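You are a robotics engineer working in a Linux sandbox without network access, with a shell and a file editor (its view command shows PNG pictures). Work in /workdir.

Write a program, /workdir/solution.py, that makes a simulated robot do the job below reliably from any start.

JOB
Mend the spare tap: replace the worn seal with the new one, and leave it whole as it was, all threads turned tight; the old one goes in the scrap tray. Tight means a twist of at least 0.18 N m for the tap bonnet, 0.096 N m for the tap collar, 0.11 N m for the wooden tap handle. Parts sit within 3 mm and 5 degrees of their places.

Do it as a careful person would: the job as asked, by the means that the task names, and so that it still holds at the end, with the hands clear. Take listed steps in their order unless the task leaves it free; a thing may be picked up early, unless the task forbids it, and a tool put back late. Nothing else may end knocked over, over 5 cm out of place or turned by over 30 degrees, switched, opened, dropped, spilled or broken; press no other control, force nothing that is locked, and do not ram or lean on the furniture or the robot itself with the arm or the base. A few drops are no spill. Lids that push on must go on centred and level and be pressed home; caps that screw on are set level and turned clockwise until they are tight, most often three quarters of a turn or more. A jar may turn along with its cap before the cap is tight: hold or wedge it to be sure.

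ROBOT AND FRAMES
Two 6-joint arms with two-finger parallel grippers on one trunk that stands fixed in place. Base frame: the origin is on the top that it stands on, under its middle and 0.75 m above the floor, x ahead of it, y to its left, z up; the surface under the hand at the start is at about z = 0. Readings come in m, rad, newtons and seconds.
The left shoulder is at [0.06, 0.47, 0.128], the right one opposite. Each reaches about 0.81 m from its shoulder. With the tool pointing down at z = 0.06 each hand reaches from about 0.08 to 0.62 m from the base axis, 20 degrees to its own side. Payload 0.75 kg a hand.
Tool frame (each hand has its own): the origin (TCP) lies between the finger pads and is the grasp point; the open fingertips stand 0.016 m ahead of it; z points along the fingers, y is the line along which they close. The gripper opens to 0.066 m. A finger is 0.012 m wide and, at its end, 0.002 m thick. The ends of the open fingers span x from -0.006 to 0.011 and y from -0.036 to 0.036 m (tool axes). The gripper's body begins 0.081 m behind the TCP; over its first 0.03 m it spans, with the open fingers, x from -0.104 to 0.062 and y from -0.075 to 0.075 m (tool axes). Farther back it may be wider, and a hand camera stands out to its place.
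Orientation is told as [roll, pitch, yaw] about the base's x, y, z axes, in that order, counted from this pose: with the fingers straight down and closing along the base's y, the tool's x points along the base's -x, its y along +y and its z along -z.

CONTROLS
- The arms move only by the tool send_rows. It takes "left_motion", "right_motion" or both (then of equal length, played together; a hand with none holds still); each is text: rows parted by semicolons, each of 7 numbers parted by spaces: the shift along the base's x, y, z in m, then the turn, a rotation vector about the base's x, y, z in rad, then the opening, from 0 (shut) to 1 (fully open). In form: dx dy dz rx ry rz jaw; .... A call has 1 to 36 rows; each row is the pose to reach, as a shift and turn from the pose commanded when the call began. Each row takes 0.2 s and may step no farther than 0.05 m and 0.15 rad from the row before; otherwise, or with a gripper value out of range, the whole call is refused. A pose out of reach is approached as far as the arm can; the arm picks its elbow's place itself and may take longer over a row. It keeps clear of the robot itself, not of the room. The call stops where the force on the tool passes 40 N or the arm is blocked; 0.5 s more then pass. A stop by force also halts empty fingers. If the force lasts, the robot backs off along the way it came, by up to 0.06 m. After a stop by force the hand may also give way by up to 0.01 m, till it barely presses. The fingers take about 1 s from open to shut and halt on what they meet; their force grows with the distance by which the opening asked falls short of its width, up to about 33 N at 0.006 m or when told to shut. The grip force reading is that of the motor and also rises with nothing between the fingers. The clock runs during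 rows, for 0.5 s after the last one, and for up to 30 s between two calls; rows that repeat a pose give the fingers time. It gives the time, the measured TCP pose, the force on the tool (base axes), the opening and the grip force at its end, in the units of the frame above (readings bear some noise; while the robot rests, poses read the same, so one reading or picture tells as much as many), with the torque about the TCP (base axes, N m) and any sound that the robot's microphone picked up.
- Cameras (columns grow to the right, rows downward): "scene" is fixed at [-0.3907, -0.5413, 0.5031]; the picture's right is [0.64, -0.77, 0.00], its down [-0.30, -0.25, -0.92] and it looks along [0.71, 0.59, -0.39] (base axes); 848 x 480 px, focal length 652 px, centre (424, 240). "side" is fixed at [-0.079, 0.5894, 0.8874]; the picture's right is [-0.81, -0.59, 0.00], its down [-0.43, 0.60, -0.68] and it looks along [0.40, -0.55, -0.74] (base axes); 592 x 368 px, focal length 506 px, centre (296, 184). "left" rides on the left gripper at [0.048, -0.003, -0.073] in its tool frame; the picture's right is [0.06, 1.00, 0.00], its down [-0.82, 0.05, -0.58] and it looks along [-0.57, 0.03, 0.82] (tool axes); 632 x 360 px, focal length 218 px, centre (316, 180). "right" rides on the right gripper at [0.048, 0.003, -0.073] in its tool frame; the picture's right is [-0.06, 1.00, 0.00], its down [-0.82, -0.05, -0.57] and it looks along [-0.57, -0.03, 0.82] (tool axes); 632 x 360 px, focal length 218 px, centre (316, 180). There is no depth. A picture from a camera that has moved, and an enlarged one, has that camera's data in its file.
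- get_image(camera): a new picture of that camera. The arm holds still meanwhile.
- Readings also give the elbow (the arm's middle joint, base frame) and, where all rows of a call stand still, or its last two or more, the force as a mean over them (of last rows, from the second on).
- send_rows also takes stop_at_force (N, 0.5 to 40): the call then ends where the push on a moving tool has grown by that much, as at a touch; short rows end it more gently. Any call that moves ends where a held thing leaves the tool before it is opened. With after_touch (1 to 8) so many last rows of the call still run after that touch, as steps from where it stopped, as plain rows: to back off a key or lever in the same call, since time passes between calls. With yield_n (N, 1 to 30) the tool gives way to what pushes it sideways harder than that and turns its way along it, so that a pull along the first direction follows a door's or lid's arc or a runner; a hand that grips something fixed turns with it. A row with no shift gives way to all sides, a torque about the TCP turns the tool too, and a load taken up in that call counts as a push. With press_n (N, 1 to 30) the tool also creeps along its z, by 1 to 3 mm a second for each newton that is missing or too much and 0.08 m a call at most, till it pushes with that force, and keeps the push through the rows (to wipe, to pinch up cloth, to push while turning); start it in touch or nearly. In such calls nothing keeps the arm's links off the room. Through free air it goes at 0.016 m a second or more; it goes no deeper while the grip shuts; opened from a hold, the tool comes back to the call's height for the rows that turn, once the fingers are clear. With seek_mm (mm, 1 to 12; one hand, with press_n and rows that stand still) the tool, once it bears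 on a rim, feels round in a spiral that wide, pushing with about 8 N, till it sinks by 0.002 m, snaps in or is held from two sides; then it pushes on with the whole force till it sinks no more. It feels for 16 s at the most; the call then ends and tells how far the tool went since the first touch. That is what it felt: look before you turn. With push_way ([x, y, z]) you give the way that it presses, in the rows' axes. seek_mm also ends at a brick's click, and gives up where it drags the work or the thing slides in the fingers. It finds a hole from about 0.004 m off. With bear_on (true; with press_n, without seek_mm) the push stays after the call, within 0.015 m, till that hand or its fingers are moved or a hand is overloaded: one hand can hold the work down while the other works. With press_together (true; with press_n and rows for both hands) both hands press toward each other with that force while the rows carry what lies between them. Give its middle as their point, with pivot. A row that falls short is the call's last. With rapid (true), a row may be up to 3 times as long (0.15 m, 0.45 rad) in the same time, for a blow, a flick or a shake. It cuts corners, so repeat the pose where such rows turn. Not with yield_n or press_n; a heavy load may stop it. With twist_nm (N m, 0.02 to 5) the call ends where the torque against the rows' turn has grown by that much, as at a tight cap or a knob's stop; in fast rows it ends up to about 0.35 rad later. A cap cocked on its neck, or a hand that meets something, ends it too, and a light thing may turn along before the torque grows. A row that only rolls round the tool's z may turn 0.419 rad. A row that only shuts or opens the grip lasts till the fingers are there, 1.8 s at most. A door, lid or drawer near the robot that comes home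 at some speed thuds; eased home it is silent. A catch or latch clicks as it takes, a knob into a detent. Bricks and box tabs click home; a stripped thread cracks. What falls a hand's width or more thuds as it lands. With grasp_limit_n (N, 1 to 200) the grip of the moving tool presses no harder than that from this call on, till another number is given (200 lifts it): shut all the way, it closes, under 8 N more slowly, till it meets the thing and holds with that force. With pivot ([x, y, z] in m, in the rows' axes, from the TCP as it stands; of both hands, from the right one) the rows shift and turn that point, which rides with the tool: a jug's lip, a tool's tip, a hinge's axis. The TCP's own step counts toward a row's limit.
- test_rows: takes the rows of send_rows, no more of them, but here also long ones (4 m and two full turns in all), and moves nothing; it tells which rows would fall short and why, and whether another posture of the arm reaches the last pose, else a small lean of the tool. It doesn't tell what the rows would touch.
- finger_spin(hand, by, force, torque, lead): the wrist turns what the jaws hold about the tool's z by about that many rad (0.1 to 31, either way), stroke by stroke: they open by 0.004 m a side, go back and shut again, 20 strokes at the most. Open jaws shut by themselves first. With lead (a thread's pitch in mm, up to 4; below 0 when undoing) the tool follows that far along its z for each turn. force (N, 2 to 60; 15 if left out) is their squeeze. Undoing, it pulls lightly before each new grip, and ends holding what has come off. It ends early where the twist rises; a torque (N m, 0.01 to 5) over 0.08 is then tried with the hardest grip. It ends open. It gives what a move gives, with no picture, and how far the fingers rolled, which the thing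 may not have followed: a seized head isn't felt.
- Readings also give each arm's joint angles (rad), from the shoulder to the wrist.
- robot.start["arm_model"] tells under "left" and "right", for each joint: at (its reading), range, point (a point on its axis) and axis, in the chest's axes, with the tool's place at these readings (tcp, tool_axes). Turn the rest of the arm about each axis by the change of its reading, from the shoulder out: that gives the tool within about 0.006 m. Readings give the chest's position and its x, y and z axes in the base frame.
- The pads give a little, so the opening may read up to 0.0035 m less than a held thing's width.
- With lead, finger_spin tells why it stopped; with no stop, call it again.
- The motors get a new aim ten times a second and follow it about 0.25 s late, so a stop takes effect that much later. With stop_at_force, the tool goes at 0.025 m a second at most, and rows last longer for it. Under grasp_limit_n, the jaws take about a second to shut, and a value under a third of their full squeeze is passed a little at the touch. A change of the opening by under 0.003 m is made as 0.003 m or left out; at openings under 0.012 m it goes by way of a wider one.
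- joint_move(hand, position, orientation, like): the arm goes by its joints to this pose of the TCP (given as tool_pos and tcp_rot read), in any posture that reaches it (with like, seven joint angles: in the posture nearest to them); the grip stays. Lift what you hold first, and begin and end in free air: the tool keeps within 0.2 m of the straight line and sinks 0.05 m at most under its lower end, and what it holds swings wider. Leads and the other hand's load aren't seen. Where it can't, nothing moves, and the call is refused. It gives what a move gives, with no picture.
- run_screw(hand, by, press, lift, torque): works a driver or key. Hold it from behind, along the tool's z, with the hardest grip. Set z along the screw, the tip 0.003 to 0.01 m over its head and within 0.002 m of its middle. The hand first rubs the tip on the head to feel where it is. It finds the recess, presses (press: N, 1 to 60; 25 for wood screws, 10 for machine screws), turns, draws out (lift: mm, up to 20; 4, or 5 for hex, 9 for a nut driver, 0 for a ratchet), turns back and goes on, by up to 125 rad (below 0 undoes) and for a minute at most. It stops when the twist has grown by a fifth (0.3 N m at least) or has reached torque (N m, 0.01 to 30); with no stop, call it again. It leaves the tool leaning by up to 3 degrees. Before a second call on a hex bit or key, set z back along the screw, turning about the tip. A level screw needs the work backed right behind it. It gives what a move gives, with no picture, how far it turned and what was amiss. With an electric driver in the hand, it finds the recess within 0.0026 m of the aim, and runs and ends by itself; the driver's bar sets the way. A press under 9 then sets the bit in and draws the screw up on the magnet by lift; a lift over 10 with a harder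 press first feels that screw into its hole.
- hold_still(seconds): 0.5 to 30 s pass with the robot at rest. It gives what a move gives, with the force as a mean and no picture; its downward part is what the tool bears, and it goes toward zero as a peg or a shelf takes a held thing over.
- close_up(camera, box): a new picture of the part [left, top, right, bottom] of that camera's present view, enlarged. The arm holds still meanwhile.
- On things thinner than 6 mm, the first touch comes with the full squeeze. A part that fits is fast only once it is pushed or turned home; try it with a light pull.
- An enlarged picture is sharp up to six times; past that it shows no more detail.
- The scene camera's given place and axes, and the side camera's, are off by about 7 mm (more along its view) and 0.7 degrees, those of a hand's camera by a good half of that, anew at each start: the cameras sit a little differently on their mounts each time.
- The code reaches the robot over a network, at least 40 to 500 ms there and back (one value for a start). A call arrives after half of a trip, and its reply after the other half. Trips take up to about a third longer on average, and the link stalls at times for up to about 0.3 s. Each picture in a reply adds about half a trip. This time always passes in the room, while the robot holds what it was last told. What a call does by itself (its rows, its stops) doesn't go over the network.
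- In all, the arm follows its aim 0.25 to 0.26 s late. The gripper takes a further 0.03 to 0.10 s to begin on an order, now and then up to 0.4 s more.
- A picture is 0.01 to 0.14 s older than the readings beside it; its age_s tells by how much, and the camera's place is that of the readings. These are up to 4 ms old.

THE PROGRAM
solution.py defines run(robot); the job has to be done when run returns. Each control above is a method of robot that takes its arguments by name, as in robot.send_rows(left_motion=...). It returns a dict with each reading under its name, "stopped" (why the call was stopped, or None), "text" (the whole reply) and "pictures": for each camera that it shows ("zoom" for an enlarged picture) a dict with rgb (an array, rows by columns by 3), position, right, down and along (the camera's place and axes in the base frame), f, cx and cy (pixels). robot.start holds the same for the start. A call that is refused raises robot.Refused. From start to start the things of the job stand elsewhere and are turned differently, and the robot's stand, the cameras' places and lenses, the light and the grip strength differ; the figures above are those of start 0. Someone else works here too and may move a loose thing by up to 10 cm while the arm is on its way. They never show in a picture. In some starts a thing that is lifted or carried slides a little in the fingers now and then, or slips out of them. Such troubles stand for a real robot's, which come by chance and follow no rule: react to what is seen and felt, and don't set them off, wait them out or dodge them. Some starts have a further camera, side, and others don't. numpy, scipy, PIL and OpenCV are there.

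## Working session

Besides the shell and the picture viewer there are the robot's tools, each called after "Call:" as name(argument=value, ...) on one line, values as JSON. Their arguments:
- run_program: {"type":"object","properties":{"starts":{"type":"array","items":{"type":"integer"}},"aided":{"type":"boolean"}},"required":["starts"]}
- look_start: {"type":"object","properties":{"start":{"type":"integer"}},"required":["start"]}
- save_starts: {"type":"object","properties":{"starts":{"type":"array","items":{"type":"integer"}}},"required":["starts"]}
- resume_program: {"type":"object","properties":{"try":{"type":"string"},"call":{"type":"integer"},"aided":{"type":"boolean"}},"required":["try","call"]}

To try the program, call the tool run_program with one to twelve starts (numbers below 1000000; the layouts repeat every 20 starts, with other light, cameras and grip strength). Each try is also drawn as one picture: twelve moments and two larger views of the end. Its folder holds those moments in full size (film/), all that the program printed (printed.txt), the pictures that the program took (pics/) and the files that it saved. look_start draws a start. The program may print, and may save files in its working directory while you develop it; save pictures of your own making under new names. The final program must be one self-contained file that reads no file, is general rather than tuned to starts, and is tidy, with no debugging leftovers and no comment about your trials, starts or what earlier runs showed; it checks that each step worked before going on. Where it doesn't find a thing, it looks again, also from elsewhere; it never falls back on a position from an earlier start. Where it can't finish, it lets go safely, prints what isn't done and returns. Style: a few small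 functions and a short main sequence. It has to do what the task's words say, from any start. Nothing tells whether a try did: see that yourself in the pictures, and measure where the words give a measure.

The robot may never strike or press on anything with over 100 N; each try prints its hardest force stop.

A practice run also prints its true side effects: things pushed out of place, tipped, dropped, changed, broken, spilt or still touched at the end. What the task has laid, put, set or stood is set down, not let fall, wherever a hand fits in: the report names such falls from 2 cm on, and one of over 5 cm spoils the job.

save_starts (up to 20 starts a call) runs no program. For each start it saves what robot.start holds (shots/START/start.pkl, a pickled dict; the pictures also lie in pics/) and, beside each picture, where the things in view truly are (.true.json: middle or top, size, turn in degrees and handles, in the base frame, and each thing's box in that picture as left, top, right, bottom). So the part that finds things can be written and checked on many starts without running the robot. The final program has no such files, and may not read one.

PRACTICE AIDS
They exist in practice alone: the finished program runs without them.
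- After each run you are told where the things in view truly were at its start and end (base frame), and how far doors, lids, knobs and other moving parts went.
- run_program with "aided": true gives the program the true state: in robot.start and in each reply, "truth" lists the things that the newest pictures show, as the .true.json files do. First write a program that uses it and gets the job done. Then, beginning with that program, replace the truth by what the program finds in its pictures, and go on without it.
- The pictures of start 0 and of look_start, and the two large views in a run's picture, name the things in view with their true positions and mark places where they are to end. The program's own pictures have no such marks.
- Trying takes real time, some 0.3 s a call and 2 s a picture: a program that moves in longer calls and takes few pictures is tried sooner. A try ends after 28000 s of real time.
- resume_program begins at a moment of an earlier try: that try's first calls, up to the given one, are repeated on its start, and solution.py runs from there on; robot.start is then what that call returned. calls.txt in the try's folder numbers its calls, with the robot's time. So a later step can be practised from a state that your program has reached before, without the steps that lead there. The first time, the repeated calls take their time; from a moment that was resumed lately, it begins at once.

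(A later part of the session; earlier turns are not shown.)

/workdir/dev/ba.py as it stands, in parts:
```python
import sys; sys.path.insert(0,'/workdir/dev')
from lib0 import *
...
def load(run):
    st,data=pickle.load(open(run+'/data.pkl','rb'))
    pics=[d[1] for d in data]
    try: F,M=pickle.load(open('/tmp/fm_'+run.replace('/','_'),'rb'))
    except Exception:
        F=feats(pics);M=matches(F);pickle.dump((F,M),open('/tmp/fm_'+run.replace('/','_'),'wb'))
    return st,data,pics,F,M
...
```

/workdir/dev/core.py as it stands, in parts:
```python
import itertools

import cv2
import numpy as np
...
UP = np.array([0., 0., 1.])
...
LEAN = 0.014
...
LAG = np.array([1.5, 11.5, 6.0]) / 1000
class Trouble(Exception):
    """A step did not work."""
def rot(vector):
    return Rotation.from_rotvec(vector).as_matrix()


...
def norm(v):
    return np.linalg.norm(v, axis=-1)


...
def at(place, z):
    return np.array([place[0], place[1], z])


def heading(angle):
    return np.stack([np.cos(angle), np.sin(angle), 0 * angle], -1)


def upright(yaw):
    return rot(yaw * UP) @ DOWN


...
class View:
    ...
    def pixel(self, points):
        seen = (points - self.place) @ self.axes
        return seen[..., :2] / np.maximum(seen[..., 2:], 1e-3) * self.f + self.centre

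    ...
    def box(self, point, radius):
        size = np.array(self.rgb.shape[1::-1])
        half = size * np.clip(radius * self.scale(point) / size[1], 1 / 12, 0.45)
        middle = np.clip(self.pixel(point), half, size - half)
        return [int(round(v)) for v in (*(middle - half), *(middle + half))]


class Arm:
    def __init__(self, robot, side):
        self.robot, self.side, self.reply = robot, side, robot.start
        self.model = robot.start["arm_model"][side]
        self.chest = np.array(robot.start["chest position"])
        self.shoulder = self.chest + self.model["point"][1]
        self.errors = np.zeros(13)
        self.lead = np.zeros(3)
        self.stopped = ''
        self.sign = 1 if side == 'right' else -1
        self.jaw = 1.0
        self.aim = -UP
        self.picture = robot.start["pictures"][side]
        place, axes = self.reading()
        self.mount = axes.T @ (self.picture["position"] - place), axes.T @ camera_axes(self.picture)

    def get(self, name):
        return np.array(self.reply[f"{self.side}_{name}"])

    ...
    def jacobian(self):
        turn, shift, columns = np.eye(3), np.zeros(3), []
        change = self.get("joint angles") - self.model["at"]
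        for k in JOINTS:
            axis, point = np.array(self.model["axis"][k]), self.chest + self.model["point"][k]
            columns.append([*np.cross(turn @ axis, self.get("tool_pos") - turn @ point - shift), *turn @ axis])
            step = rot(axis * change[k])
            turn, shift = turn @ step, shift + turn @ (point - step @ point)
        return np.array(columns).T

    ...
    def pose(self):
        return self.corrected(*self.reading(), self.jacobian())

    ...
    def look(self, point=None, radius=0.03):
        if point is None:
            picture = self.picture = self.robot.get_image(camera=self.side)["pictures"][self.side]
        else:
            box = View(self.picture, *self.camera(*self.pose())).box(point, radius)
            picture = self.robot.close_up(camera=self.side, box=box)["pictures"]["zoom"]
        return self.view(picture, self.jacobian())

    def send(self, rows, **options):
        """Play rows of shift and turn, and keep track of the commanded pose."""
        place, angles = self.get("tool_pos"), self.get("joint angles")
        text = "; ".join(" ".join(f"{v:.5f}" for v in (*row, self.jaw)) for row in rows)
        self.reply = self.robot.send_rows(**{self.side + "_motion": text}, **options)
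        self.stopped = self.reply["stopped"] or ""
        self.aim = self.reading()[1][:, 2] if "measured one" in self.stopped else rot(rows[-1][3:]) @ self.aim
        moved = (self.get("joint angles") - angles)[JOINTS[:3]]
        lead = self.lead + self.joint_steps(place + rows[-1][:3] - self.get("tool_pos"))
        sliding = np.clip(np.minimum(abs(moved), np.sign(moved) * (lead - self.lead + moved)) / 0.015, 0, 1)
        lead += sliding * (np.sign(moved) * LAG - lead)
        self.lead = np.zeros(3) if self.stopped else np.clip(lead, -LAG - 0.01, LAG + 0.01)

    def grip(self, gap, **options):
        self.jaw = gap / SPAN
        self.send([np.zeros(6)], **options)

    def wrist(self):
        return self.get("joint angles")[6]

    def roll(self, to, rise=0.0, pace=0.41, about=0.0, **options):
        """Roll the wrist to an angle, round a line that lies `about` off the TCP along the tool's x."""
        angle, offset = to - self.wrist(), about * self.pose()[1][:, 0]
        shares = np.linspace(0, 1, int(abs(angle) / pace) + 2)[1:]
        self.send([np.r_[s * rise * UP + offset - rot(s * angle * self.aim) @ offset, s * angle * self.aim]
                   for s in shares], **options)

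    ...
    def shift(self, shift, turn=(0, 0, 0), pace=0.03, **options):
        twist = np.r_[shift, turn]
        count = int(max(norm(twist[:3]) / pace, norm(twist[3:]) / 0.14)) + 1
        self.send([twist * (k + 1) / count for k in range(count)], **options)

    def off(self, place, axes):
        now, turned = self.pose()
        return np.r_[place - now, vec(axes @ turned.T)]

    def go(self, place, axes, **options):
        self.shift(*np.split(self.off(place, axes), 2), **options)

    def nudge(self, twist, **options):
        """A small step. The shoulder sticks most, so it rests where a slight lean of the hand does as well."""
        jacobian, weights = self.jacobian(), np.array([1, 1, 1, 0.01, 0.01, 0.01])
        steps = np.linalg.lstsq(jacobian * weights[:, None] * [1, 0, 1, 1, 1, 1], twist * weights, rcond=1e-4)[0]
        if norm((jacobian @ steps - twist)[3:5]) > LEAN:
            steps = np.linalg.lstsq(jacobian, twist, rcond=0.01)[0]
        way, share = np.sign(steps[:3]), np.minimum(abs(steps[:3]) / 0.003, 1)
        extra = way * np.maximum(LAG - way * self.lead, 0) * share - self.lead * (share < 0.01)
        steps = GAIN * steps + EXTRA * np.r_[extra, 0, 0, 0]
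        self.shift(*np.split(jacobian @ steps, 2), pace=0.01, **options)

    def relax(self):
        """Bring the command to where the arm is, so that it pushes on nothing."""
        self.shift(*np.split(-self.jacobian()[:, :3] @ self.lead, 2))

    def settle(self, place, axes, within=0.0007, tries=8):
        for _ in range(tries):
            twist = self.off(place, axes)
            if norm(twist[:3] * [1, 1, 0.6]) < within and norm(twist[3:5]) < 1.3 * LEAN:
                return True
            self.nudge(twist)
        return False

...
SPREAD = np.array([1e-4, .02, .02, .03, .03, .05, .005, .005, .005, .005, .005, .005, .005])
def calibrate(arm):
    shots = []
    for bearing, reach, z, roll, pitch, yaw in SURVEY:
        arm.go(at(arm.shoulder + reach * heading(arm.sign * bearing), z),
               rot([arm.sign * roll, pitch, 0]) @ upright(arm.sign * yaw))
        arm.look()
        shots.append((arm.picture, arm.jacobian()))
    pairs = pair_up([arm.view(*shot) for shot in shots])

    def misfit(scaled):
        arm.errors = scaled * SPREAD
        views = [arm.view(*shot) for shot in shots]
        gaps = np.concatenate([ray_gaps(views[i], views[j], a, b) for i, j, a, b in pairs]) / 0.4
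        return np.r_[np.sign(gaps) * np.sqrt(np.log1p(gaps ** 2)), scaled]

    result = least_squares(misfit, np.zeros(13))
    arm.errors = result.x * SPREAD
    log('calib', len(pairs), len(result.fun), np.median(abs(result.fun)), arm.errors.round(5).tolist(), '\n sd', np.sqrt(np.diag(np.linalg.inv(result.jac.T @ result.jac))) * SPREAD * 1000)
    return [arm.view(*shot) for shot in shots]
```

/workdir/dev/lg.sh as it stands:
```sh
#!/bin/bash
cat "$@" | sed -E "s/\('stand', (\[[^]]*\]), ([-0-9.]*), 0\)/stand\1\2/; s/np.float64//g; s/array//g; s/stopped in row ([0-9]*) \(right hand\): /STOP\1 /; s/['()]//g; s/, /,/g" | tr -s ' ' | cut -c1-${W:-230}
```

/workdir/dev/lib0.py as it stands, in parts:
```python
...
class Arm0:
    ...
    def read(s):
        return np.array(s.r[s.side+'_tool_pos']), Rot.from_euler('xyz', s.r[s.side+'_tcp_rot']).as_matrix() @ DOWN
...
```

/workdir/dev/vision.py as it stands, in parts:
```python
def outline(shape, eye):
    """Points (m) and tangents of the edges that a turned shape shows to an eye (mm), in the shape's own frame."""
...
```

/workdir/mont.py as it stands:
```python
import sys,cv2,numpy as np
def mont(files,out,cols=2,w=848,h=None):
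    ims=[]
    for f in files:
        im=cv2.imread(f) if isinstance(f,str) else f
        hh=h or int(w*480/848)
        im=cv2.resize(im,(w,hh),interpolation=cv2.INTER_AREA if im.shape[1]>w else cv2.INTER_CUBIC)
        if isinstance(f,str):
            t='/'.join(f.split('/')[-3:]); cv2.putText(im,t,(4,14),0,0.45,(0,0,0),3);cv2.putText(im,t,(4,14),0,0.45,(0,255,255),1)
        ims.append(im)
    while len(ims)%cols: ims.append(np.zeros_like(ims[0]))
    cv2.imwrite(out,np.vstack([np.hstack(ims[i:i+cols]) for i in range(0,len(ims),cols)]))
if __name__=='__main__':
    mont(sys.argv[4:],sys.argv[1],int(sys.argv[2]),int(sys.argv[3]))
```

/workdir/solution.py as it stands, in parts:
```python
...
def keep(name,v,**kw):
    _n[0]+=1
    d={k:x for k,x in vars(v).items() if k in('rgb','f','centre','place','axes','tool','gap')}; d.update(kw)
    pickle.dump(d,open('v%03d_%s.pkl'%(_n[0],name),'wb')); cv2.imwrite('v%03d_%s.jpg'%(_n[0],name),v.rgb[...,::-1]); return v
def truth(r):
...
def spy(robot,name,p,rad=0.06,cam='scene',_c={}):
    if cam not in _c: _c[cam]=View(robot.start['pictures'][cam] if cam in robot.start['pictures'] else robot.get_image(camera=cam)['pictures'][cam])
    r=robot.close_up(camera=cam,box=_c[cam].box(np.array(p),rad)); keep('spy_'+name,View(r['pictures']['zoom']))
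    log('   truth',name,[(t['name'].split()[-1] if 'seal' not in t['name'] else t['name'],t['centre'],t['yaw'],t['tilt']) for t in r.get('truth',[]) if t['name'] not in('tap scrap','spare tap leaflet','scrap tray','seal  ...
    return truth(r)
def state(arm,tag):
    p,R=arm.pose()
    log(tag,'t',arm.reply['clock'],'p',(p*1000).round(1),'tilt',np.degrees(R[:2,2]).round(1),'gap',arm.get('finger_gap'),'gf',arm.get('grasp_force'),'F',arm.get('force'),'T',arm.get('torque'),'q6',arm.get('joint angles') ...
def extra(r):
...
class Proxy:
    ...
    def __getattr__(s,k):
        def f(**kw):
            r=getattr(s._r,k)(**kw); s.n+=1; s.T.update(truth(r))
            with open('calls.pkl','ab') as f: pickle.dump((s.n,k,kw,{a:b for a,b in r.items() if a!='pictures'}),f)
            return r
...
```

```bash
cd /workdir; python3 - <<'E'
s=open('dev/core.py').read()
s=s.replace("""    log('calib', len(pairs), len(result.fun), np.median(abs(result.fun)), arm.errors.round(5).tolist(), '\\n sd', np.sqrt(np.diag(np.linalg.inv(result.jac.T @ result.jac))) * SPREAD * 1000)\n""","")
s=s.replace("""    def nudge(self, twist, **options):""","""    def nudge(self, twist, lean=LEAN, **options):""").replace("[3:5]) > LEAN:","[3:5]) > lean:")
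s=s.replace("""        self.lead = np.zeros(3) if self.stopped""","""        if "press_n" in options:
            lead = LAG * np.clip(moved / 0.01, -1, 1)
        self.lead = np.zeros(3) if self.stopped""")
s=s.replace("import itertools\n","import itertools\nfrom dataclasses import dataclass\n")
open('dev/core.py','w').write(s)
E
cat > dev/job.py <<'E'


@dataclass(eq=False)
class Part:
    name: str
    shape: tuple
    seat: float
    grasp: float
    width: float
    squeeze: float = 200
    thread: float = 0.0
    pitch: float = 0.0
    twist: float = 0.0


RING = [(11.25, 0), (11.25, 5.6), (10.95, 6)], [(10.95, 6), (4.6, 6)]
TAP = ([(10, 96), (10, 104), (10.8, 104), (10.8, 111), (10.3, 112), (3.75, 112), (3.75, 130), (4, 130), (4, 138),
        (3, 139.5), (3, 150.8), (2, 152)], [(10.3, 112), (2, 152)])
WORN = Part("worn seal", RING, 0.112, 0.002, 0.0225, squeeze=8)
SEAL = Part("new seal", RING, 0.112, 0.002, 0.0225, squeeze=8)
WASHER = Part("washer", RING, 0.118, 0.002, 0.0225, squeeze=8)
BONNET = Part("bonnet", ([(17, 0), (17, 17), (15.8, 18), (16, 21), (15.5, 22)], [(15.5, 22), (4.75, 22)]),
              0.106, 0.004, 0.034, thread=0.004, pitch=0.0013, twist=0.32)
COLLAR = Part("collar", ([(11.7, 0), (11.7, 11), (11.25, 12)], [(11.25, 12), (4.4, 12)]),
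              0.134, 0.002, 0.024, thread=0.004, pitch=0.00125, twist=0.18)
HANDLE = Part("handle", ([(9.5, 0), (9.5, 11.5), (11.6, 40), (15, 78.7), (14, 86.4), (7.8, 93)],
                         [(7.8, 93), (9.5, 0), (9.5, 11.5)]), 0.146, 0.024, 0.025, thread=0.0045, pitch=0.001, twist=0.2)
FINGERTIPS = np.array([0.003, 0, 0.016])
STEM_TOP, TRAVEL, STROKE = 0.152, 0.205, 2.5


def stacked(parts):
    """The shape of the tap with these parts on it."""
    profile, rims = TAP
    for part in parts:
        own, own_rims = ([(r, z + 1000 * part.seat) for r, z in points] for points in part.shape)
        (_, low), (_, high) = own[0], own[-1]
        radii, heights = np.transpose(profile)
        below = [p for p in profile if p[1] < low] + [(np.interp(low - 0.01, heights, radii), low)]
        above = [p for p in profile if p[1] > high]
        profile = below + own + [(np.interp(high + 0.01, heights, radii), high)] * bool(above) + above
        rims = rims + own_rims
    return profile, rims


def sight(arm, shape, guess, span=0.004, axes=np.eye(3)):
    """Where a shape stands near a guess, from one enlarged picture, and how well it fits there."""
    low, high = shape[0][0][1] / 1000, shape[0][-1][1] / 1000
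    view = arm.look(guess + axes[:, 2] * (low + min(high - low, 0.05) / 2), 0.02 + span)
    return fit([view], shape, guess, [span] * 3, axes, step=max(0.001, span / 8))


class Bench:
    def __init__(self, robot):
        self.left, self.right = Arm(robot, "left"), Arm(robot, "right")
        self.stack = [WORN, WASHER, BONNET, COLLAR, HANDLE]
        self.tap, self.tray, self.places = None, None, {}


def level(arm):
    axes = arm.pose()[1]
    return upright(np.arctan2(-axes[0, 1], axes[1, 1]))


def grasp_place(part, foot, axes):
    return foot + part.grasp * UP - axes @ FINGERTIPS


def slide(arm, place, axes, step=0.004):
    """Go straight up or down in short corrected steps. False where something is in the way."""
    for _ in range(40):
        twist = arm.off(place, axes)
        if abs(twist[2]) < 0.001:
            return True
        twist[2] = np.clip(twist[2], -step, step)
        arm.nudge(twist, lean=0)
        state(arm, '   slide %s' % (arm.off(place, axes)[:3] * 1000).round(1))
        if np.sign(twist[2]) * arm.get("force")[2] < -18:
            return False
    return False


def travel(arm, place, axes):
    """Rise, swing round close to the shoulder, and reach out again."""
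    now = arm.pose()[0]
    arm.go(at(now, max(now[2], TRAVEL)), arm.pose()[1])
    if abs(arm.wrist()) > 1:
        arm.roll(0)
    if abs(arm.bearing(now) - arm.bearing(place)) > 0.3:
        for point in (now, place):
            arm.go(at(arm.shoulder + 0.25 * heading(arm.bearing(point)), TRAVEL), upright(arm.bearing(point)))
    arm.go(at(place, max(place[2], TRAVEL)), axes)
    arm.go(place, axes)


def centre(arm, part, foot, axes):
    """Bring the open fingers round a part, and return where it is."""
    for _ in range(4):
        arm.settle(grasp_place(part, foot, axes), axes, within=0.0009)
        foot, score = sight(arm, part.shape, foot)
        if norm(arm.off(grasp_place(part, foot, axes), axes)[:3] * [1, 1, 0.6]) < 0.0013:
            break
    return foot


def clasp(arm, part):
    arm.grip(0, grasp_limit_n=part.squeeze)
    arm.relax()
    state(arm, '  clasp')


def approach(arm, part, foot, axes, clear):
    """Come at a part from above and short of it, with its height `clear` to be passed over."""
    arm.grip(part.width + 0.02)
    short = (0.05 if part is HANDLE else 0.01) * heading(arm.bearing(foot))
    travel(arm, grasp_place(part, foot, axes) - short + clear * UP, axes)
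    foot, score = sight(arm, part.shape, foot, 0.015)
    foot, score = sight(arm, part.shape, foot)
    arm.settle(grasp_place(part, foot, axes) - short * (part is HANDLE) + clear * UP * (part is not HANDLE), axes, within=0.002)
    arm.go(grasp_place(part, foot, axes), axes)
    arm.grip(part.width + 0.01)
    return centre(arm, part, foot, axes)


def comes_away(arm):
    """Whether the held part follows a light pull."""
    height = arm.pose()[0][2]
    arm.send([np.zeros(6)] * 4, press_n=3, push_way=[0, 0, 1])
    state(arm, '  pull'); log('     ', extra(arm.reply))
    return arm.pose()[0][2] > height + 0.005


def unscrew(arm, part, foot):
    rise = part.pitch * STROKE / np.pi
    for stroke in range(1, 12):
        arm.grip(part.width + 0.01)
        arm.roll(STROKE, about=FINGERTIPS[0])
        foot = centre(arm, part, foot, level(arm))
        clasp(arm, part)
        arm.roll(-STROKE, rise, about=FINGERTIPS[0])
        state(arm, '  turned')
        foot = foot + rise * UP
        if stroke * rise > part.thread - 0.001 and comes_away(arm):
            return foot
    raise Trouble(f"the {part.name} does not come off")


def leaning(arm, place):
    """Tool axes that lean outward as far as the reach to a place asks for."""
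    bearing = arm.bearing(place)
    for lean in np.arange(0, 0.75, 0.05):
        axes = rot(-lean * heading(bearing + np.pi / 2)) @ upright(bearing)
        if norm(place - 0.2 * axes[:, 2] - arm.shoulder) < 0.55:
            break
    return axes


def take_off(bench, arm, part):
    foot = bench.tap + part.seat * UP
    axes = upright(arm.bearing(foot)) if arm is bench.right else leaning(arm, at(foot, 0.18))
    foot = approach(arm, part, foot, axes, 0.04 if part is HANDLE else STEM_TOP + 0.012 - part.seat - part.grasp)
    if arm is bench.right:
        bench.tap = foot - part.seat * UP
    if part.thread:
        foot = unscrew(arm, part, foot)
        axes = level(arm)
    else:
        clasp(arm, part)
    slide(arm, grasp_place(part, at(foot, bench.tap[2] + STEM_TOP + 0.006), axes), axes)
    bench.stack.remove(part)


def in_hand(arm, part):
    """The foot of the held part in the tool's frame."""
    place, axes = arm.pose()
    foot, score = sight(arm, part.shape, place + axes @ FINGERTIPS - part.grasp * UP, 0.005)
    log('  in hand', (axes.T @ (foot - place) * 1000).round(1))
    return axes.T @ (foot - place)


def set_down(arm, part, foot):
    axes, held = upright(arm.bearing(foot)), in_hand(arm, part)
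    travel(arm, foot + 0.02 * UP - axes @ held, axes)
    arm.settle(foot + 0.01 * UP - axes @ held, axes, within=0.002)
    arm.shift(-0.02 * UP, pace=0.002, stop_at_force=6)
    state(arm, '  set down')
    arm.grip(part.width + 0.02)
    foot, score = sight(arm, part.shape, arm.pose()[0] + axes @ held)
    arm.shift(-0.04 * heading(arm.bearing(foot)) * (part is HANDLE) + 0.02 * UP)
    return foot


def park(bench, part):
    bench.places[part.name] = set_down(bench.right, part, bench.places[part.name])
    travel(bench.right, at(bench.right.shoulder + [0.22, 0, 0], TRAVEL), upright(0))


def scrap(bench):
    arm = bench.left
    axes = upright(arm.bearing(bench.tray))
    travel(arm, bench.tray + 0.04 * UP, axes)
    arm.settle(bench.tray + 0.03 * UP, axes, within=0.002)
    arm.shift(-0.02 * UP, pace=0.002, stop_at_force=6)
    state(arm, '  in tray')
    arm.grip(0.04)
    arm.look()
    travel(arm, at(arm.shoulder + [0.22, 0, 0], 0.3), upright(0))


def fetch(bench, part):
    arm, foot = bench.right, bench.places[part.name]
    axes = upright(arm.bearing(foot))
    foot = approach(arm, part, foot, axes, 0.04)
    clasp(arm, part)
    slide(arm, grasp_place(part, foot + 0.014 * UP, axes), axes)


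def lower_on(bench, part):
    arm = bench.right
    over = bench.tap + (STEM_TOP + 0.006) * UP
    travel(arm, grasp_place(part, over + 0.008 * UP, upright(arm.bearing(over))) - 0.025 * heading(arm.bearing(over)),
           upright(arm.bearing(over)))
    arm.roll(-STROKE)
    axes = level(arm)
    arm.settle(grasp_place(part, over, axes) - 0.028 * axes[:, 0], axes, within=0.002)
    tap, score = sight(arm, stacked(bench.stack), bench.tap, 0.01)
    bench.tap, score = sight(arm, stacked(bench.stack), tap)
    held = in_hand(arm, part)
    arm.settle(bench.tap + (STEM_TOP + 0.008) * UP - axes @ held, axes, within=0.002)
    arm.settle(bench.tap + (STEM_TOP + 0.003) * UP - axes @ held, axes, within=0.0005)
    state(arm, '  over'); in_hand(arm, part); spy(arm.robot, 'over', at(bench.tap, .145), .04)
    ok = slide(arm, bench.tap + (part.seat + part.thread + 0.001) * UP - axes @ held, axes, 0.003)
    log('  slid', ok); in_hand(arm, part); spy(arm.robot, 'down', at(bench.tap, .135), .04)
    if not ok:
        raise Trouble(f"the {part.name} does not go on")


def screw_on(bench, part):
    arm, foot = bench.right, bench.tap + (part.seat + part.thread) * UP
    arm.send([np.zeros(6)] * 5, press_n=3)
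    state(arm, '  pressed'); log('     ', extra(arm.reply))
    for stroke in range(8):
        arm.roll(STROKE, pace=0.14, about=FINGERTIPS[0], press_n=2, twist_nm=0.09)
        state(arm, '  turned'); log('     ', extra(arm.reply))
        if arm.stopped:
            break
        if stroke == 0 and comes_away(arm):
            raise Trouble(f"the thread of the {part.name} does not take")
        arm.grip(part.width + 0.01)
        arm.roll(-STROKE, about=FINGERTIPS[0])
        foot = centre(arm, part, foot - part.pitch * STROKE / np.pi * UP, level(arm))
        clasp(arm, part)
    for _ in range(12):
        if abs(arm.get("torque")[2]) > part.twist:
            break
        arm.send([np.r_[0, 0, 0, 0.04 * arm.aim]])
        state(arm, '  tighten')
    arm.look(foot)


def put_on(bench, part):
    arm = bench.right
    lower_on(bench, part)
    if part.thread:
        screw_on(bench, part)
    arm.grip(part.width + 0.014)
    foot, score = sight(arm, part.shape, bench.tap + part.seat * UP)
    log('  seated', ((foot - bench.tap - part.seat * UP) * 1000).round(1))
    bench.stack.append(part)
    if part is HANDLE:
        arm.roll(0)
        arm.shift(-0.05 * heading(arm.bearing(foot)))


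def survey(bench):
    for arm in (bench.left, bench.right):
        arm.go(at(arm.pose()[0], 0.33), upright(0))
        arm.go(at(arm.shoulder + [0.22, 0, 0], 0.33), upright(0))
    for arm in (bench.left, bench.right):
        calibrate(arm)
        arm.go(at(arm.shoulder + [0.22, 0, 0], 0.3), upright(0))
    T = bench.right.robot.T
    bench.tap, bench.tray = at(T['spare tap stand']['centre'], 0), np.array(T['tap scrap']['top'])
    bench.places = {"new seal": at(T['new seal']['centre'], .024), "washer": np.array([.26, -.5, 0]), "bonnet": np.array([.32, -.5, 0]),
                    "collar": np.array([.38, -.5, 0]), "handle": np.array([.52, -.52, 0])}


def run(robot):
    bench = Bench(robot)
    try:
        survey(bench)
        for part in (HANDLE, COLLAR, BONNET, WASHER):
            take_off(bench, bench.right, part)
            park(bench, part)
        take_off(bench, bench.left, WORN)
        scrap(bench)
        for part in (SEAL, WASHER, BONNET, COLLAR, HANDLE):
            fetch(bench, part)
            put_on(bench, part)
    except Trouble as trouble:
        print("Not done:", trouble)
E
cat > dev/dbg.py <<'E'


import pickle, time, base64, zlib, traceback
np.set_printoptions(precision=4, suppress=True, linewidth=200)
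def log(*a):
    with open('log.txt','a') as f: print(*a,file=f)
_n=[0]; _step=['']; STATE=None; STOP=None
def keep(name,v,**kw):
    _n[0]+=1
    d={k:x for k,x in vars(v).items() if k in('f','centre','place','axes','tool','gap')}; d.update(kw)
    d['jpg']=cv2.imencode('.jpg',v.rgb[...,::-1],[1,95])[1]
    pickle.dump(d,open('v%03d_%s.pkl'%(_n[0],name),'wb')); return v
def truth(r):
    return {t['name']:t for t in r.get('truth',[])}
def tl(robot,*names):
    return ' '.join('%s %s %s/%s'%(n.split()[-1] if 'seal' not in n else n.replace(' seal',''),(np.array(t.get('centre',t.get('top')))*1000).round().astype(int).tolist(),t['yaw'],t.get('tilt')) for n,t in robot.T.items() if any(n.endswith(k) for k in names))
def spy(robot,name,p,rad=0.06,cam='scene'):
    r=robot.close_up(camera=cam,box=View(robot.start['pictures'][cam]).box(np.array(p),rad)); keep('spy_'+name,View(r['pictures']['zoom']))
    log('   spy v%03d'%_n[0],name,tl(robot,'stand',_step[0].split('_')[-1]))
def state(arm,tag):
    p,R=arm.pose()
    log(tag,'#%d'%arm.robot.n,'p',(p*1000).round(1),'tilt',np.degrees(R[:2,2]).round(1),'gap',arm.get('finger_gap'),'F',arm.get('force'),'T',arm.get('torque')[2],'q6',arm.get('joint angles')[6],'lead',(arm.lead*1000).round().astype(int),arm.stopped[:90])
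def extra(r):
    return ' | '.join(l for l in r['text'].split('\n') if not l.startswith(('left','right','chest','clock')))
class Proxy:
    def __init__(s,robot,n=0): s._r,s.n,s.start,s.Refused=robot,n,robot.start,robot.Refused; s.T=truth(robot.start)
    def __getattr__(s,k):
        def f(**kw):
            s.n+=1; r=getattr(s._r,k)(**kw); s.T.update(truth(r))
            with open('calls.pkl','ab') as f: pickle.dump((s.n,k,kw,{a:b for a,b in r.items() if a!='pictures'}),f)
            return r
        return f
PARTS={p.name:p for p in(WORN,SEAL,WASHER,BONNET,COLLAR,HANDLE)}
def _slim(p): return dict(p,rgb=np.zeros((*p['rgb'].shape[:2],0),np.uint8))
def _enc(v):
    if isinstance(v,Part): return ('PART',v.name)
    if isinstance(v,list): return [_enc(x) for x in v]
    if isinstance(v,dict): return {_enc(k):_enc(x) for k,x in v.items()}
    return v
def _dec(v):
    if isinstance(v,tuple) and len(v)==2 and isinstance(v[0],str) and v[0]=='PART': return PARTS[v[1]]
    if isinstance(v,list): return [_dec(x) for x in v]
    if isinstance(v,dict): return {_dec(k):_dec(x) for k,x in v.items()}
    return v
def checkpoint(k,name,bench):
    arms={}
    for arm in(bench.left,bench.right):
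        d={a:_enc(v) for a,v in vars(arm).items() if a not in('robot','picture','reply')}
        d['picture']=_slim(arm.picture); d['reply']={a:v for a,v in arm.reply.items() if a not in('pictures','arm_model','truth','text')}; arms[arm.side]=d
    robot=bench.right.robot
    b={a:_enc(v) for a,v in vars(bench).items() if a not in('left','right','robot')}
    open('cp_%02d_%s_call%d.txt'%(k,name,robot.n),'w').write("STATE='%s'\n"%base64.b64encode(zlib.compress(pickle.dumps((k,arms,b,robot.n,{c:_slim(p) for c,p in robot.start['pictures'].items()},robot.T)))).decode())
_k=[0,0,0]
def _wrap(name):
    f=globals()[name]
    def g(bench,*a,**kw):
        if _k[2]: return f(bench,*a,**kw)
        _k[0]+=1
        if _k[0]<_k[1]: return
        _step[0]=name+''.join('_'+x.name.split()[-1] for x in a if isinstance(x,Part))
        if _step[0]==STOP: raise SystemExit
        checkpoint(_k[0],_step[0],bench); robot=bench.right.robot
        log('==',_step[0],'call',robot.n,'t',max(bench.left.reply['clock'],bench.right.reply['clock']))
        _k[2]=1
        try: return f(bench,*a,**kw)
        finally:
            _k[2]=0; log('   truth',tl(robot,'stand',_step[0].split('_')[-1]))
    globals()[name]=g
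for _s in STEPS: _wrap(_s)
_fit=fit
def fit(views,shape,guess,span,axes=np.eye(3),**kw):
    p,sc=_fit(views,shape,guess,span,axes,**kw)
    if len(views)==1:
        keep(_step[0],views[0],shape=shape,fit=p,fit_axes=axes,guess=guess,score=sc)
        log('    fit v%03d'%_n[0],(p*1000).round(1),'d',((p-guess)*1000).round(1),'s %.2f'%sc,'tool',(views[0].tool[1].T@(p-views[0].tool[0])*1000).round(1))
    return p,sc
_Bench=Bench
def Bench(robot):
    if not STATE: return _Bench(Proxy(robot))
    k,arms,b,n,cams,T=pickle.loads(zlib.decompress(base64.b64decode(STATE)))
    robot=Proxy(robot,n); robot.start=dict(robot.start,pictures=cams); robot.T=T; _k[1]=k
    bench=_Bench.__new__(_Bench); vars(bench).update(_dec(b))
    for side,d in arms.items():
        arm=Arm.__new__(Arm); vars(arm).update(_dec(d)); arm.robot=robot; setattr(bench,side,arm)
    return bench
_run=run
def run(robot):
    try: _run(robot)
    except SystemExit: print('stopped')
    except Exception: log(traceback.format_exc()); print(traceback.format_exc()[-400:])
E
cat > dev/build.sh <<'E'
#!/bin/bash
# build.sh [checkpoint file or -] [stop step]
cd /workdir; (cat dev/core.py dev/vision.py dev/job.py; echo "STEPS=$(cat dev/steps)"; cat dev/dbg.py; [ -f "$1" ] && cat $1; [ -n "$2" ] && echo "STOP='$2'") > solution.py; python3 -c "import solution"
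E
chmod +x dev/build.sh; echo "['survey','take_off','park','scrap','fetch','put_on']" > dev/steps
cat > dev/off.py <<'E'
import glob,sys,json
for f in ('core','vision','job'): exec(open('/workdir/dev/%s.py'%f).read())
import pickle,time
np.set_printoptions(precision=4, suppress=True, linewidth=200)
sys.path.insert(0,'/workdir')
from mont import mont
log=print
def lv(f):
    v=View.__new__(View); vars(v).update(pickle.load(open(f,'rb'))); v.name=f
    if hasattr(v,'jpg'): v.rgb=cv2.imdecode(v.jpg,1)[...,::-1].copy()
    return v
def lvs(p): return [lv(f) for f in sorted(glob.glob(p+'.pkl'))]
def draw(v,shape,p,axes=np.eye(3),im=None,col=(255,0,255),k=1):
    if im is None: im=cv2.resize(np.ascontiguousarray(v.rgb[...,::-1]),None,fx=k,fy=k,interpolation=cv2.INTER_CUBIC)
    pts,_=outline(shape,(v.place-p)@axes*1000)
    for u in v.pixel(p+pts@axes.T): cv2.circle(im,tuple(int(round(x*16)) for x in np.clip((u+.5)*k-.5,-1e4,1e4)),16,col,-1,cv2.LINE_AA,4)
    return im
def true0(s):
    T={}
    for f in glob.glob('/workdir/shots/%d/pics/*.true.json'%(s%20)):
        for t in json.load(open(f))['things']: T[t['name']]=t
    return T
def calls(d):
    out=[]
    with open(d+'/calls.pkl','rb') as f:
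        while True:
            try: out.append(pickle.load(f))
            except EOFError: return out
def show(v):
    im=draw(v,v.shape,v.fit,v.fit_axes) if hasattr(v,'fit') else np.ascontiguousarray(v.rgb[...,::-1])
    t='/'.join(v.name.split('/')[-2:])[:-4]+(' %.2f'%v.score if hasattr(v,'score') else '')
    cv2.putText(im,t,(4,18),0,0.6,(0,0,0),4);cv2.putText(im,t,(4,18),0,0.6,(0,255,255),1);return im
E
cat > dev/sv.py <<'E'
# sv.py cols width run n n n [run n n]  -> /tmp/m.jpg
exec(open('/workdir/dev/off.py').read())
ims=[]
for a in sys.argv[3:]:
    if '_' in a: d=a
    else:
        lo,hi=(a.split('-')*2)[:2]
        for n in range(int(lo),int(hi)+1): ims+=[show(v) for v in lvs('/workdir/runs/%s/v%03d_*'%(d,n))]
mont(ims,'/tmp/m.jpg',int(sys.argv[1]),int(sys.argv[2]))
E
dev/build.sh
```

```text
(no output)
```

Call:
run_program(starts=[0,4,14], aided=true)

```text
start 0: the program ran to its end; ended at 242 s after 227 calls; force stops 0; side effects: none; picture: runs/016_start0/film.png
truly, at the start (base frame, m): spare tap stand middle [0.217, -0.089, 0.076], turned -87.0 degrees; new seal middle [0.195, -0.315, 0.027], turned -108.0 degrees; tap bonnet middle [0.217, -0.089, 0.117], turned -87.0 degrees; tap collar middle [0.217, -0.089, 0.14], turned -87.0 degrees; wooden tap handle middle [0.217, -0.089, 0.193], turned -87.0 degrees; tap scrap top [0.232, 0.118, 0.004], turned -73.0 degrees; spare tap leaflet middle [0.49, -0.146, 0.133], turned -100.0 degrees; seal board middle [0.195, -0.315, 0.017], turned -108.0 degrees
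truly, at the end (base frame, m): spare tap stand middle [0.216, -0.089, 0.076], turned -86.0 degrees; new seal middle [0.195, -0.315, 0.027], turned -108.0 degrees; tap bonnet middle [0.216, -0.089, 0.117], turned -86.0 degrees; tap collar middle [0.216, -0.089, 0.14], turned -86.0 degrees; wooden tap handle middle [0.043, -0.193, 0.013], turned -39.0 degrees; tap scrap top [0.232, 0.118, 0.004], turned -73.0 degrees; scrap tray middle [0.232, 0.118, 0.013], turned -73.0 degrees; seal board middle [0.195, -0.315, 0.017], turned -108.0 degrees; spare tap leaflet middle [0.49, -0.146, 0.133], turned -100.0 degrees
Not done: the handle does not come off

start 4: the program ran to its end; ended at 351 s after 247 calls; force stops 0; side effects: none; picture: runs/016_start4/film.png
truly, at the start (base frame, m): spare tap stand middle [0.167, -0.066, 0.076], turned -55.0 degrees; new seal middle [0.095, -0.314, 0.027], turned -102.0 degrees; tap bonnet middle [0.167, -0.066, 0.117], turned -55.0 degrees; tap collar middle [0.167, -0.066, 0.14], turned -55.0 degrees; wooden tap handle middle [0.167, -0.066, 0.193], turned -55.0 degrees; tap scrap top [0.131, 0.139, 0.004], turned -86.0 degrees; spare tap leaflet middle [0.393, -0.054, 0.133], turned -88.0 degrees; scrap tray middle [0.131, 0.139, 0.013], turned -86.0 degrees; seal board middle [0.095, -0.314, 0.017], turned -102.0 degrees
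truly, at the end (base frame, m): spare tap stand middle [0.149, -0.068, 0.076], turned -44.0 degrees; new seal middle [0.095, -0.314, 0.027], turned -102.0 degrees; tap bonnet middle [0.149, -0.068, 0.117], turned -44.0 degrees; tap collar middle [0.149, -0.068, 0.14], turned -44.0 degrees; wooden tap handle middle [0.203, 0.08, 0.013], turned -36.0 degrees; tap scrap top [0.131, 0.139, 0.004], turned -86.0 degrees; spare tap leaflet middle [0.393, -0.054, 0.133], turned -88.0 degrees; scrap tray middle [0.131, 0.139, 0.013], turned -86.0 degrees; seal board middle [0.095, -0.314, 0.017], turned -102.0 degrees
Not done: the handle does not come off

start 14: the program ran to its end; ended at 877 s after 911 calls; force stops 0; side effects: tap handle is still touched; picture: runs/016_start14/film.png
truly, at the start (base frame, m): spare tap stand middle [0.325, -0.018, 0.076], turned -145.0 degrees; new seal middle [0.298, -0.221, 0.027], turned -76.0 degrees; tap bonnet middle [0.325, -0.018, 0.117], turned -145.0 degrees; tap collar middle [0.325, -0.018, 0.14], turned -145.0 degrees; wooden tap handle middle [0.325, -0.018, 0.193], turned -145.0 degrees; tap scrap top [0.306, 0.22, 0.004], turned -106.0 degrees; scrap tray middle [0.306, 0.22, 0.013], turned -106.0 degrees; seal board middle [0.298, -0.221, 0.017], turned -76.0 degrees; spare tap leaflet middle [0.593, -0.049, 0.133], turned -82.0 degrees
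truly, at the end (base frame, m): spare tap stand middle [0.362, 0.0, 0.078], turned 19.0 degrees; new seal middle [0.31, -0.245, 0.027], turned -87.0 degrees; tap bonnet middle [0.363, 0.0, 0.119], turned 19.0 degrees; tap collar middle [0.364, 0.0, 0.142], turned 19.0 degrees; wooden tap handle middle [0.366, 0.001, 0.195], turned 28.0 degrees; tap scrap top [0.306, 0.22, 0.004], turned -106.0 degrees; scrap tray middle [0.306, 0.22, 0.013], turned -106.0 degrees; spare tap leaflet middle [0.593, -0.049, 0.133], turned -82.0 degrees; seal board middle [0.31, -0.245, 0.017], turned -68.0 degrees
Not done: the bonnet does not go on
```

```bash
cd /workdir; ls runs | tail -4; grep -v '^     ' runs/016_start0/log.txt | dev/lg.sh | head -70; grep -m2 -A1 '  pull' runs/016_start0/log.txt | grep '^     ' | cut -c1-600
```

```text
015_start7
016_start0
016_start14
016_start4
== survey call 0 t 0.0
 truth stand [217,-89,76] -87.0/0
== take_off_handle call 62 t 69.0
 fit v001 [216.3 -82.4 134.6] d [ -0.7 6.6 -11.4] s 0.47 tool [-51.5 3.1 88.4]
 fit v002 [216.4 -81.3 133.1] d [ 0.1 1.1 -1.6] s 0.37 tool [-52.5 3.4 90.1]
 fit v003 [215.2 -83.8 131.7] d [-1.2 -2.6 -1.3] s 0.32 tool [ 5.1 1.2 41.1]
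 fit v004 [215.2 -83.8 132.6] d [0. 0. 0.9] s 0.33 tool [ 4. 0.2 39.6]
 fit v005 [215.3 -87.1 133.3] d [ 0.1 -3.2 0.7] s 0.28 tool [-1.2 -1. 39.4]
 fit v006 [216.2 -88. 137.8] d [ 0.9 -0.9 4.6] s 0.34 tool [ 2.1 0.2 35.8]
 fit v007 [216.2 -88.2 137.3] d [ 0. -0.2 -0.6] s 0.35 tool [ 2.3 -0.1 40.1]
 clasp #95 p [215.9 -90.7 179.4] tilt [-0.2 -0.5] gap 0.0201 F [-0.4 -0.5 -0.6] T -0.01 q6 2.478 lead [0 0 0] 
 turned #96 p [211.4 -89. 180.1] tilt [-0.2 -0.8] gap 0.0201 F [0.3 0.7 4.6] T -0.01 q6 -2.473 lead [ 0 2 -1] 
 fit v008 [216.2 -87.8 140.2] d [0. 0.3 2.1] s 0.35 tool [ 2.9 -0.3 38.1]
 fit v009 [216.2 -87.8 139.1] d [ 0. 0. -1.1] s 0.37 tool [ 3.2 0. 41.1]
 clasp #112 p [216.1 -91. 180.2] tilt [-0.2 -0.2] gap 0.0201 F [-0.6 0.7 -0.7] T 0.04 q6 2.478 lead [0 0 0] 
 turned #113 p [211.6 -89.1 181.1] tilt [-0.4 -0.7] gap 0.0201 F [-0.4 2. 3.8] T -0.01 q6 -2.48 lead [-1 3 -3] 
 fit v010 [216.2 -87.8 140. ] d [0. 0. 0.1] s 0.35 tool [ 2.9 0.3 39.5]
 clasp #120 p [215.8 -90.3 179.4] tilt [-0.3 -0.3] gap 0.0198 F [1.2 3.5 3.2] T 0.05 q6 2.489 lead [0 0 0] 
 turned #121 p [211.7 -88.9 180. ] tilt [-0.3 -0.9] gap 0.0198 F [-1.7 -1.5 2.8] T -0.06 q6 -2.48 lead [ 0 4 -4] 
 fit v011 [216.4 -88.6 138.4] d [ 0.2 -0.8 -2.3] s 0.35 tool [ 2.4 0.9 42.4]
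 fit v012 [216.4 -88.2 139.4] d [0. 0.4 1. ] s 0.35 tool [ 3.6 0.1 39.2]
 clasp #130 p [216.5 -91.8 178.6] tilt [-0.4 -0.2] gap 0.0194 F [1. 2.4 1.2] T -0.05 q6 2.478 lead [0 0 0] 
 turned #131 p [210. -90.4 179.5] tilt [-0.9 -0.5] gap 0.0194 F [-2.8 -1.6 2. ] T -0.03 q6 -2.48 lead [-3 4 -4] 
 fit v013 [215.6 -89.4 137.8] d [-0.8 -1.2 -2.4] s 0.32 tool [ 1.2 -0.5 42.1]
 fit v014 [214.9 -87.8 144. ] d [-0.8 1.6 6.2] s 0.38 tool [ 5.1 0. 33.5]
 fit v015 [215. -87. 147.8] d [0.1 0.9 3.8] s 0.40 tool [ 3.6 0.5 36.9]
 fit v016 [214.5 -87.3 146. ] d [-0.4 -0.3 -1.8] s 0.39 tool [ 3.3 -0.9 41.2]
 clasp #147 p [215. -90.3 187.4] tilt [-0.2 -0.2] gap 0.0209 F [-1. -0.2 -0.4] T 0.0 q6 2.482 lead [0 0 0] 
 turned #148 p [211.9 -89.1 187.9] tilt [-0.1 -0.5] gap 0.0205 F [-0.2 -2.4 2.5] T -0.07 q6 -2.48 lead [ 1 3 -2] 
 pull #149 p [211.9 -89.2 187.9] tilt [-0.2 -0.5] gap 0.0205 F [ -0.9 -2.1 -10.4] T -0.04 q6 -2.484 lead [0 0 0] 
 fit v017 [215.1 -88. 144.3] d [ 0.6 -0.7 -2.6] s 0.38 tool [ 2.7 0.2 43.3]
 fit v018 [214.9 -87.8 144.8] d [-0.2 0.1 0.6] s 0.38 tool [ 3.4 0.2 40.6]
 clasp #158 p [215.4 -91. 185.1] tilt [-0. -0.7] gap 0.0201 F [ 0. 0.7 -4.8] T 0.01 q6 2.484 lead [0 0 0] 
 turned #159 p [211.8 -88.2 187.9] tilt [-0. -0.3] gap 0.0201 F [1.6 4. 1.1] T 0.02 q6 -2.484 lead [0 0 5] 
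 pull #160 p [210.9 -90.5 188.7] tilt [-0.3 -1.1] gap 0.0201 F [-0.1 -1. -2.3] T 0.01 q6 -2.487 lead [ 0 -2 -2] 
 fit v019 [214.9 -87.2 146.6] d [0. 0.7 1. ] s 0.39 tool [ 3.7 0.8 39.9]
 clasp #166 p [215.5 -90.8 186.8] tilt [-0. -0.4] gap 0.0205 F [-1.8 0.5 -0.7] T 0.03 q6 2.485 lead [0 0 0] 
 turned #167 p [212.8 -87.5 190.4] tilt [-0.1 0.1] gap 0.0205 F [0.3 3.5 0.4] T -0.02 q6 -2.487 lead [1 1 5] 
 pull #168 p [211.8 -89.9 192.7] tilt [-0.4 -0.7] gap 0.0205 F [-0.9 -0.8 -3.2] T -0.03 q6 -2.494 lead [ 0 -2 -4] 
 fit v020 [214.7 -87.1 147.3] d [-0.1 0.1 -0.1] s 0.40 tool [ 3.3 0.1 41.3]
 clasp #175 p [215. -90.3 187.6] tilt [-0.2 -0.3] gap 0.0209 F [ 0.7 4.5 -2.7] T -0.03 q6 2.489 lead [0 0 0] 
 turned #176 p [211.6 -87.7 190. ] tilt [-0.1 0. ] gap 0.0209 F [1.2 2.7 0.7] T -0.01 q6 -2.48 lead [0 0 4] 
 pull #177 p [210.7 -89.9 191.7] tilt [-0.4 -0.7] gap 0.0209 F [-0.8 -1.7 -2.9] T 0.0 q6 -2.484 lead [ 0 0 -3] 
 fit v021 [214.9 -87. 147.2] d [ 0.1 0.1 -0.9] s 0.40 tool [ 2.6 0.3 41.4]
 clasp #184 p [215. -90.1 188.6] tilt [-0.2 -0.5] gap 0.0209 F [1.8 3.2 0.1] T 0.01 q6 2.492 lead [0 0 0] 
 turned #185 p [211.5 -87.6 190.3] tilt [-0.1 -0.2] gap 0.0209 F [ 1.1 2.1 -0.7] T 0.02 q6 -2.485 lead [ 0 -3 5] 
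 pull #186 p [210.6 -89.5 192.3] tilt [-0.3 -0.8] gap 0.0209 F [ 0.5 -0.7 -3. ] T 0.03 q6 -2.494 lead [ 0 0 -4] 
 fit v022 [213.4 -81.7 144.2] d [-1.4 5.2 -3.8] s 0.24 tool [ 8.2 0.8 44.7]
 fit v023 [213.7 -76. 139.1] d [ 0.3 5.8 -5.1] s 0.24 tool [ 7.9 2. 45.4]
 fit v024 [212.6 -79.1 133.9] d [-1.1 -3.1 -5.2] s 0.23 tool [-0.6 -1.7 45.2]
 fit v025 [213.8 -76.4 133.4] d [ 1.1 2.7 -0.4] s 0.24 tool [ 5.2 2.2 40.1]
 clasp #205 p [213.5 -82. 174.1] tilt [-0.3 -0.5] gap 0.0 F [ 0.2 0. -0.1] T -0.01 q6 2.491 lead [0 0 0] 
 turned #206 p [210.8 -79.4 172.9] tilt [-0.5 -0.7] gap 0.0 F [0.3 3.1 1.6] T 0.0 q6 -2.482 lead [ 1 -8 6] 
 pull #207 p [209.8 -82.4 173.5] tilt [-0.8 -1.6] gap 0.0 F [-0.5 -0.4 -1.6] T -0.03 q6 -2.485 lead [ 0 0 -1] 
 fit v026 [212.8 -80.4 129. ] d [-1. -4. -5.2] s 0.24 tool [-0.9 -1.9 45.6]
 fit v027 [213.6 -78.8 124.9] d [ 0.9 1.6 -4.1] s 0.23 tool [ 3.7 1.7 44.9]
 fit v028 [213.3 -82.5 121. ] d [-0.3 -3.7 -3.9] s 0.25 tool [-0.5 -2. 43.4]
 fit v029 [213.3 -83.8 116. ] d [ 0. -1.3 -5. ] s 0.22 tool [ 1.4 -0. 44.1]
 clasp #225 p [213.5 -85.5 160.2] tilt [-0.4 -0.4] gap 0.0053 F [ 0.7 2.1 -0.3] T 0.03 q6 2.478 lead [0 0 0] 
 turned #226 p [211.2 -83.8 162. ] tilt [-0.4 -0.2] gap 0.0 F [1.6 0.7 0.6] T 0.0 q6 0.873 lead [0 0 0] STOP5 the held thing left the tool; the commanded pose is now the
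 pull #227 p [210.1 -84.7 164.4] tilt [-0.5 -0.6] gap 0.0 F [-1.1 -2.3 -2.8] T 0.01 q6 0.873 lead [ 0 0 -4] 
 truth stand [216,-89,76] -86.0/0 handle [43,-193,13] -39.0/86
      
      
```

```bash
cd /workdir; python3 dev/sv.py 4 480 016_start0 1 2 4 7 9 16 18 21 016_start14 1 2 4 7; python3 - <<'E'
exec(open('/workdir/dev/off.py').read())
for c in calls('runs/016_start0'):
    if c[0] in(167,168): print(c[1],{k:str(v)[:100] for k,v in c[2].items()},c[3]['text'][:1500])
E
grep -E '^==|truth|pull|slid|seated|spy' runs/016_start14/log.txt | grep -v 'slide' | dev/lg.sh | cut -c1-150
```

```text
send_rows {'right_motion': '0.00100 0.00056 0.00009 -0.00838 -0.00709 0.38330 0.00000; 0.00171 0.00145 0.00019 -0.01676 -0.01418'} clock: 179.4
left_tool_pos: [0.2744, 0.4763, 0.3041]
left_tcp_rot: [-0.003, 0.011, 0.007]
left_force: [0.1, -0.1, -0.2]
left_torque: [0.0, -0.01, 0.02]
left_finger_gap: 0.0661
left_grasp_force: 0.1
left_joint angles: [-0.031, -0.436, 0.0, 1.742, 0.003, 1.848, -0.024]
left_elbow: [-0.013, 0.4679, 0.425]
right_tool_pos: [0.2157, -0.089, 0.1936]
right_tcp_rot: [0.011, 0.009, -2.606]
right_force: [0.3, 3.5, 0.4]
right_torque: [-0.05, 0.0, -0.02]
right_finger_gap: 0.0205
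right_grasp_force: 32.8
right_joint angles: [1.19, 0.18, 0.0, 1.456, -0.014, 1.506, -2.487]
right_elbow: [0.102, -0.3661, 0.4129]
right joints allow a turn about the tool's z of: [5.411, -0.524]
chest position: [0.0001, -0.0002, 0.128]
chest axes: [[1.0, 0.0, 0.0], [0.0, 1.0, 0.0], [0.0, 0.0, 1.0]]
send_rows {'right_motion': '0.00000 0.00000 0.00000 0.00000 0.00000 0.00000 0.00000; 0.00000 0.00000 0.00000 0.00000 0.00000 0.0', 'press_n': '3', 'push_way': '[0, 0, 1]'} clock: 180.7
left_tool_pos: [0.2744, 0.4763, 0.3041]
left_tcp_rot: [-0.003, 0.011, 0.007]
left_force: [-0.8, 0.0, -0.3]
left_mean force: [0.19, 0.04, 0.02]
left_torque: [0.01, 0.06, 0.01]
left_finger_gap: 0.0661
left_grasp_force: 0.2
left_joint angles: [-0.031, -0.436, 0.0, 1.742, 0.003, 1.848, -0.024]
left_elbow: [-0.013, 0.4679, 0.425]
right_tool_pos: [0.2147, -0.0914, 0.1959]
right_tcp_rot: [0.019, -0.002, -2.6]
right_force: [-0.9, -0.8, -3.2]
right_mean force: [0.18, 0.61, -1.6]
right_torque: [0.05, -0.05, -0.03]
right_finger_gap: 0.0205
right_grasp_force: 33.7
right_joint angles: [1.19, 0.178, 0.0, 1.449, -0.014, 1.525, -2.494]
right_elbow: [0.102, -0.3661, 0.4129]
right joints allow a turn about the tool's z of: [5.411, -0.524]
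chest position: [0.0001, -0.0002, 0.128]
chest axes: [[1.0, 0.0, 0.0], [0.0, 1.0, 0.0], [0.0, 0.0, 1.0]]
== survey call 0 t 0.0
 truth stand [325,-18,76] -145.0/0
== take_off_handle call 62 t 75.2
 pull #225 p [308.5 -10.2 184. ] tilt [-1.5 2.1] gap 0.0 F [-3.2 -7. -2.5] T -0.01 q6 -2.498 lead [ 0 8 -6] 
 truth stand [337,43,76] -172.0/0 handle [337,43,195] 173.0/0
== park_handle call 230 t 230.0
 truth stand [337,43,76] -172.0/0 handle [337,43,195] 173.0/0
== take_off_collar call 245 t 253.2
 pull #358 p [384.2 -67.1 226.8] tilt [-1. 2.3] gap 0.0 F [-4.4 -5.1 -2.5] T 0.04 q6 -2.492 lead [ 0 12 -6] 
 truth stand [341,48,76] -176.0/0 collar [341,48,140] -176.0/0
== park_collar call 375 t 372.1
 truth stand [341,48,76] -176.0/0 collar [341,48,140] -176.0/0
== take_off_bonnet call 391 t 393.2
 pull #534 p [384.3 -18.4 112.7] tilt [-0.5 -2.6] gap 0.0 F [-1.3 -1. -2.8] T 0.02 q6 -2.485 lead [ 0 2 -6] 
 truth stand [232,-85,76] -31.0/0 bonnet [232,-85,117] -31.0/0
== park_bonnet call 545 t 533.7
 truth stand [232,-85,76] -31.0/0 bonnet [232,-85,117] -31.0/0
== take_off_washer call 560 t 553.6
 truth stand [232,-85,76] -31.0/0
== park_washer call 606 t 593.7
 truth stand [232,-85,76] -31.0/0
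== take_off_seal call 620 t 612.7
 truth stand [232,-85,76] -31.0/0 new [310,-245,27] -87.0/0
== scrap call 673 t 658.4
 truth stand [232,-85,76] -31.0/0 scrap [306,220,4] -106.0/None
== fetch_seal call 686 t 677.0
 truth stand [232,-85,76] -31.0/0 new [310,-245,27] -87.0/0
== put_on_seal call 718 t 704.4
 spy v094 over stand [232,-85,76] -31.0/0 new [310,-245,27] -87.0/0
 slid True
 spy v096 down stand [232,-85,76] -31.0/0 new [310,-245,27] -87.0/0
 seated [-3.6 -2.9 1. ]
 truth stand [232,-85,76] -31.0/0 new [310,-245,27] -87.0/0
== fetch_washer call 757 t 737.1
 truth stand [224,-125,76] -50.0/0
== put_on_washer call 791 t 770.4
 spy v108 over stand [236,-98,76] -67.0/0
 slid True
 spy v110 down stand [236,-98,76] -67.0/0
 seated [2.3 2.6 6. ]
 truth stand [236,-98,76] -67.0/0
== fetch_bonnet call 832 t 806.5
 truth stand [234,-97,76] -66.0/0 bonnet [234,-97,117] -66.0/0
== put_on_bonnet call 864 t 836.8
 spy v122 over stand [362,0,78] 19.0/1 bonnet [363,0,119] 19.0/1
 slid False
 spy v124 down stand [362,0,78] 19.0/2 bonnet [363,0,119] 19.0/2
 truth stand [362,0,78] 19.0/2 bonnet [363,0,119] 19.0/2
```

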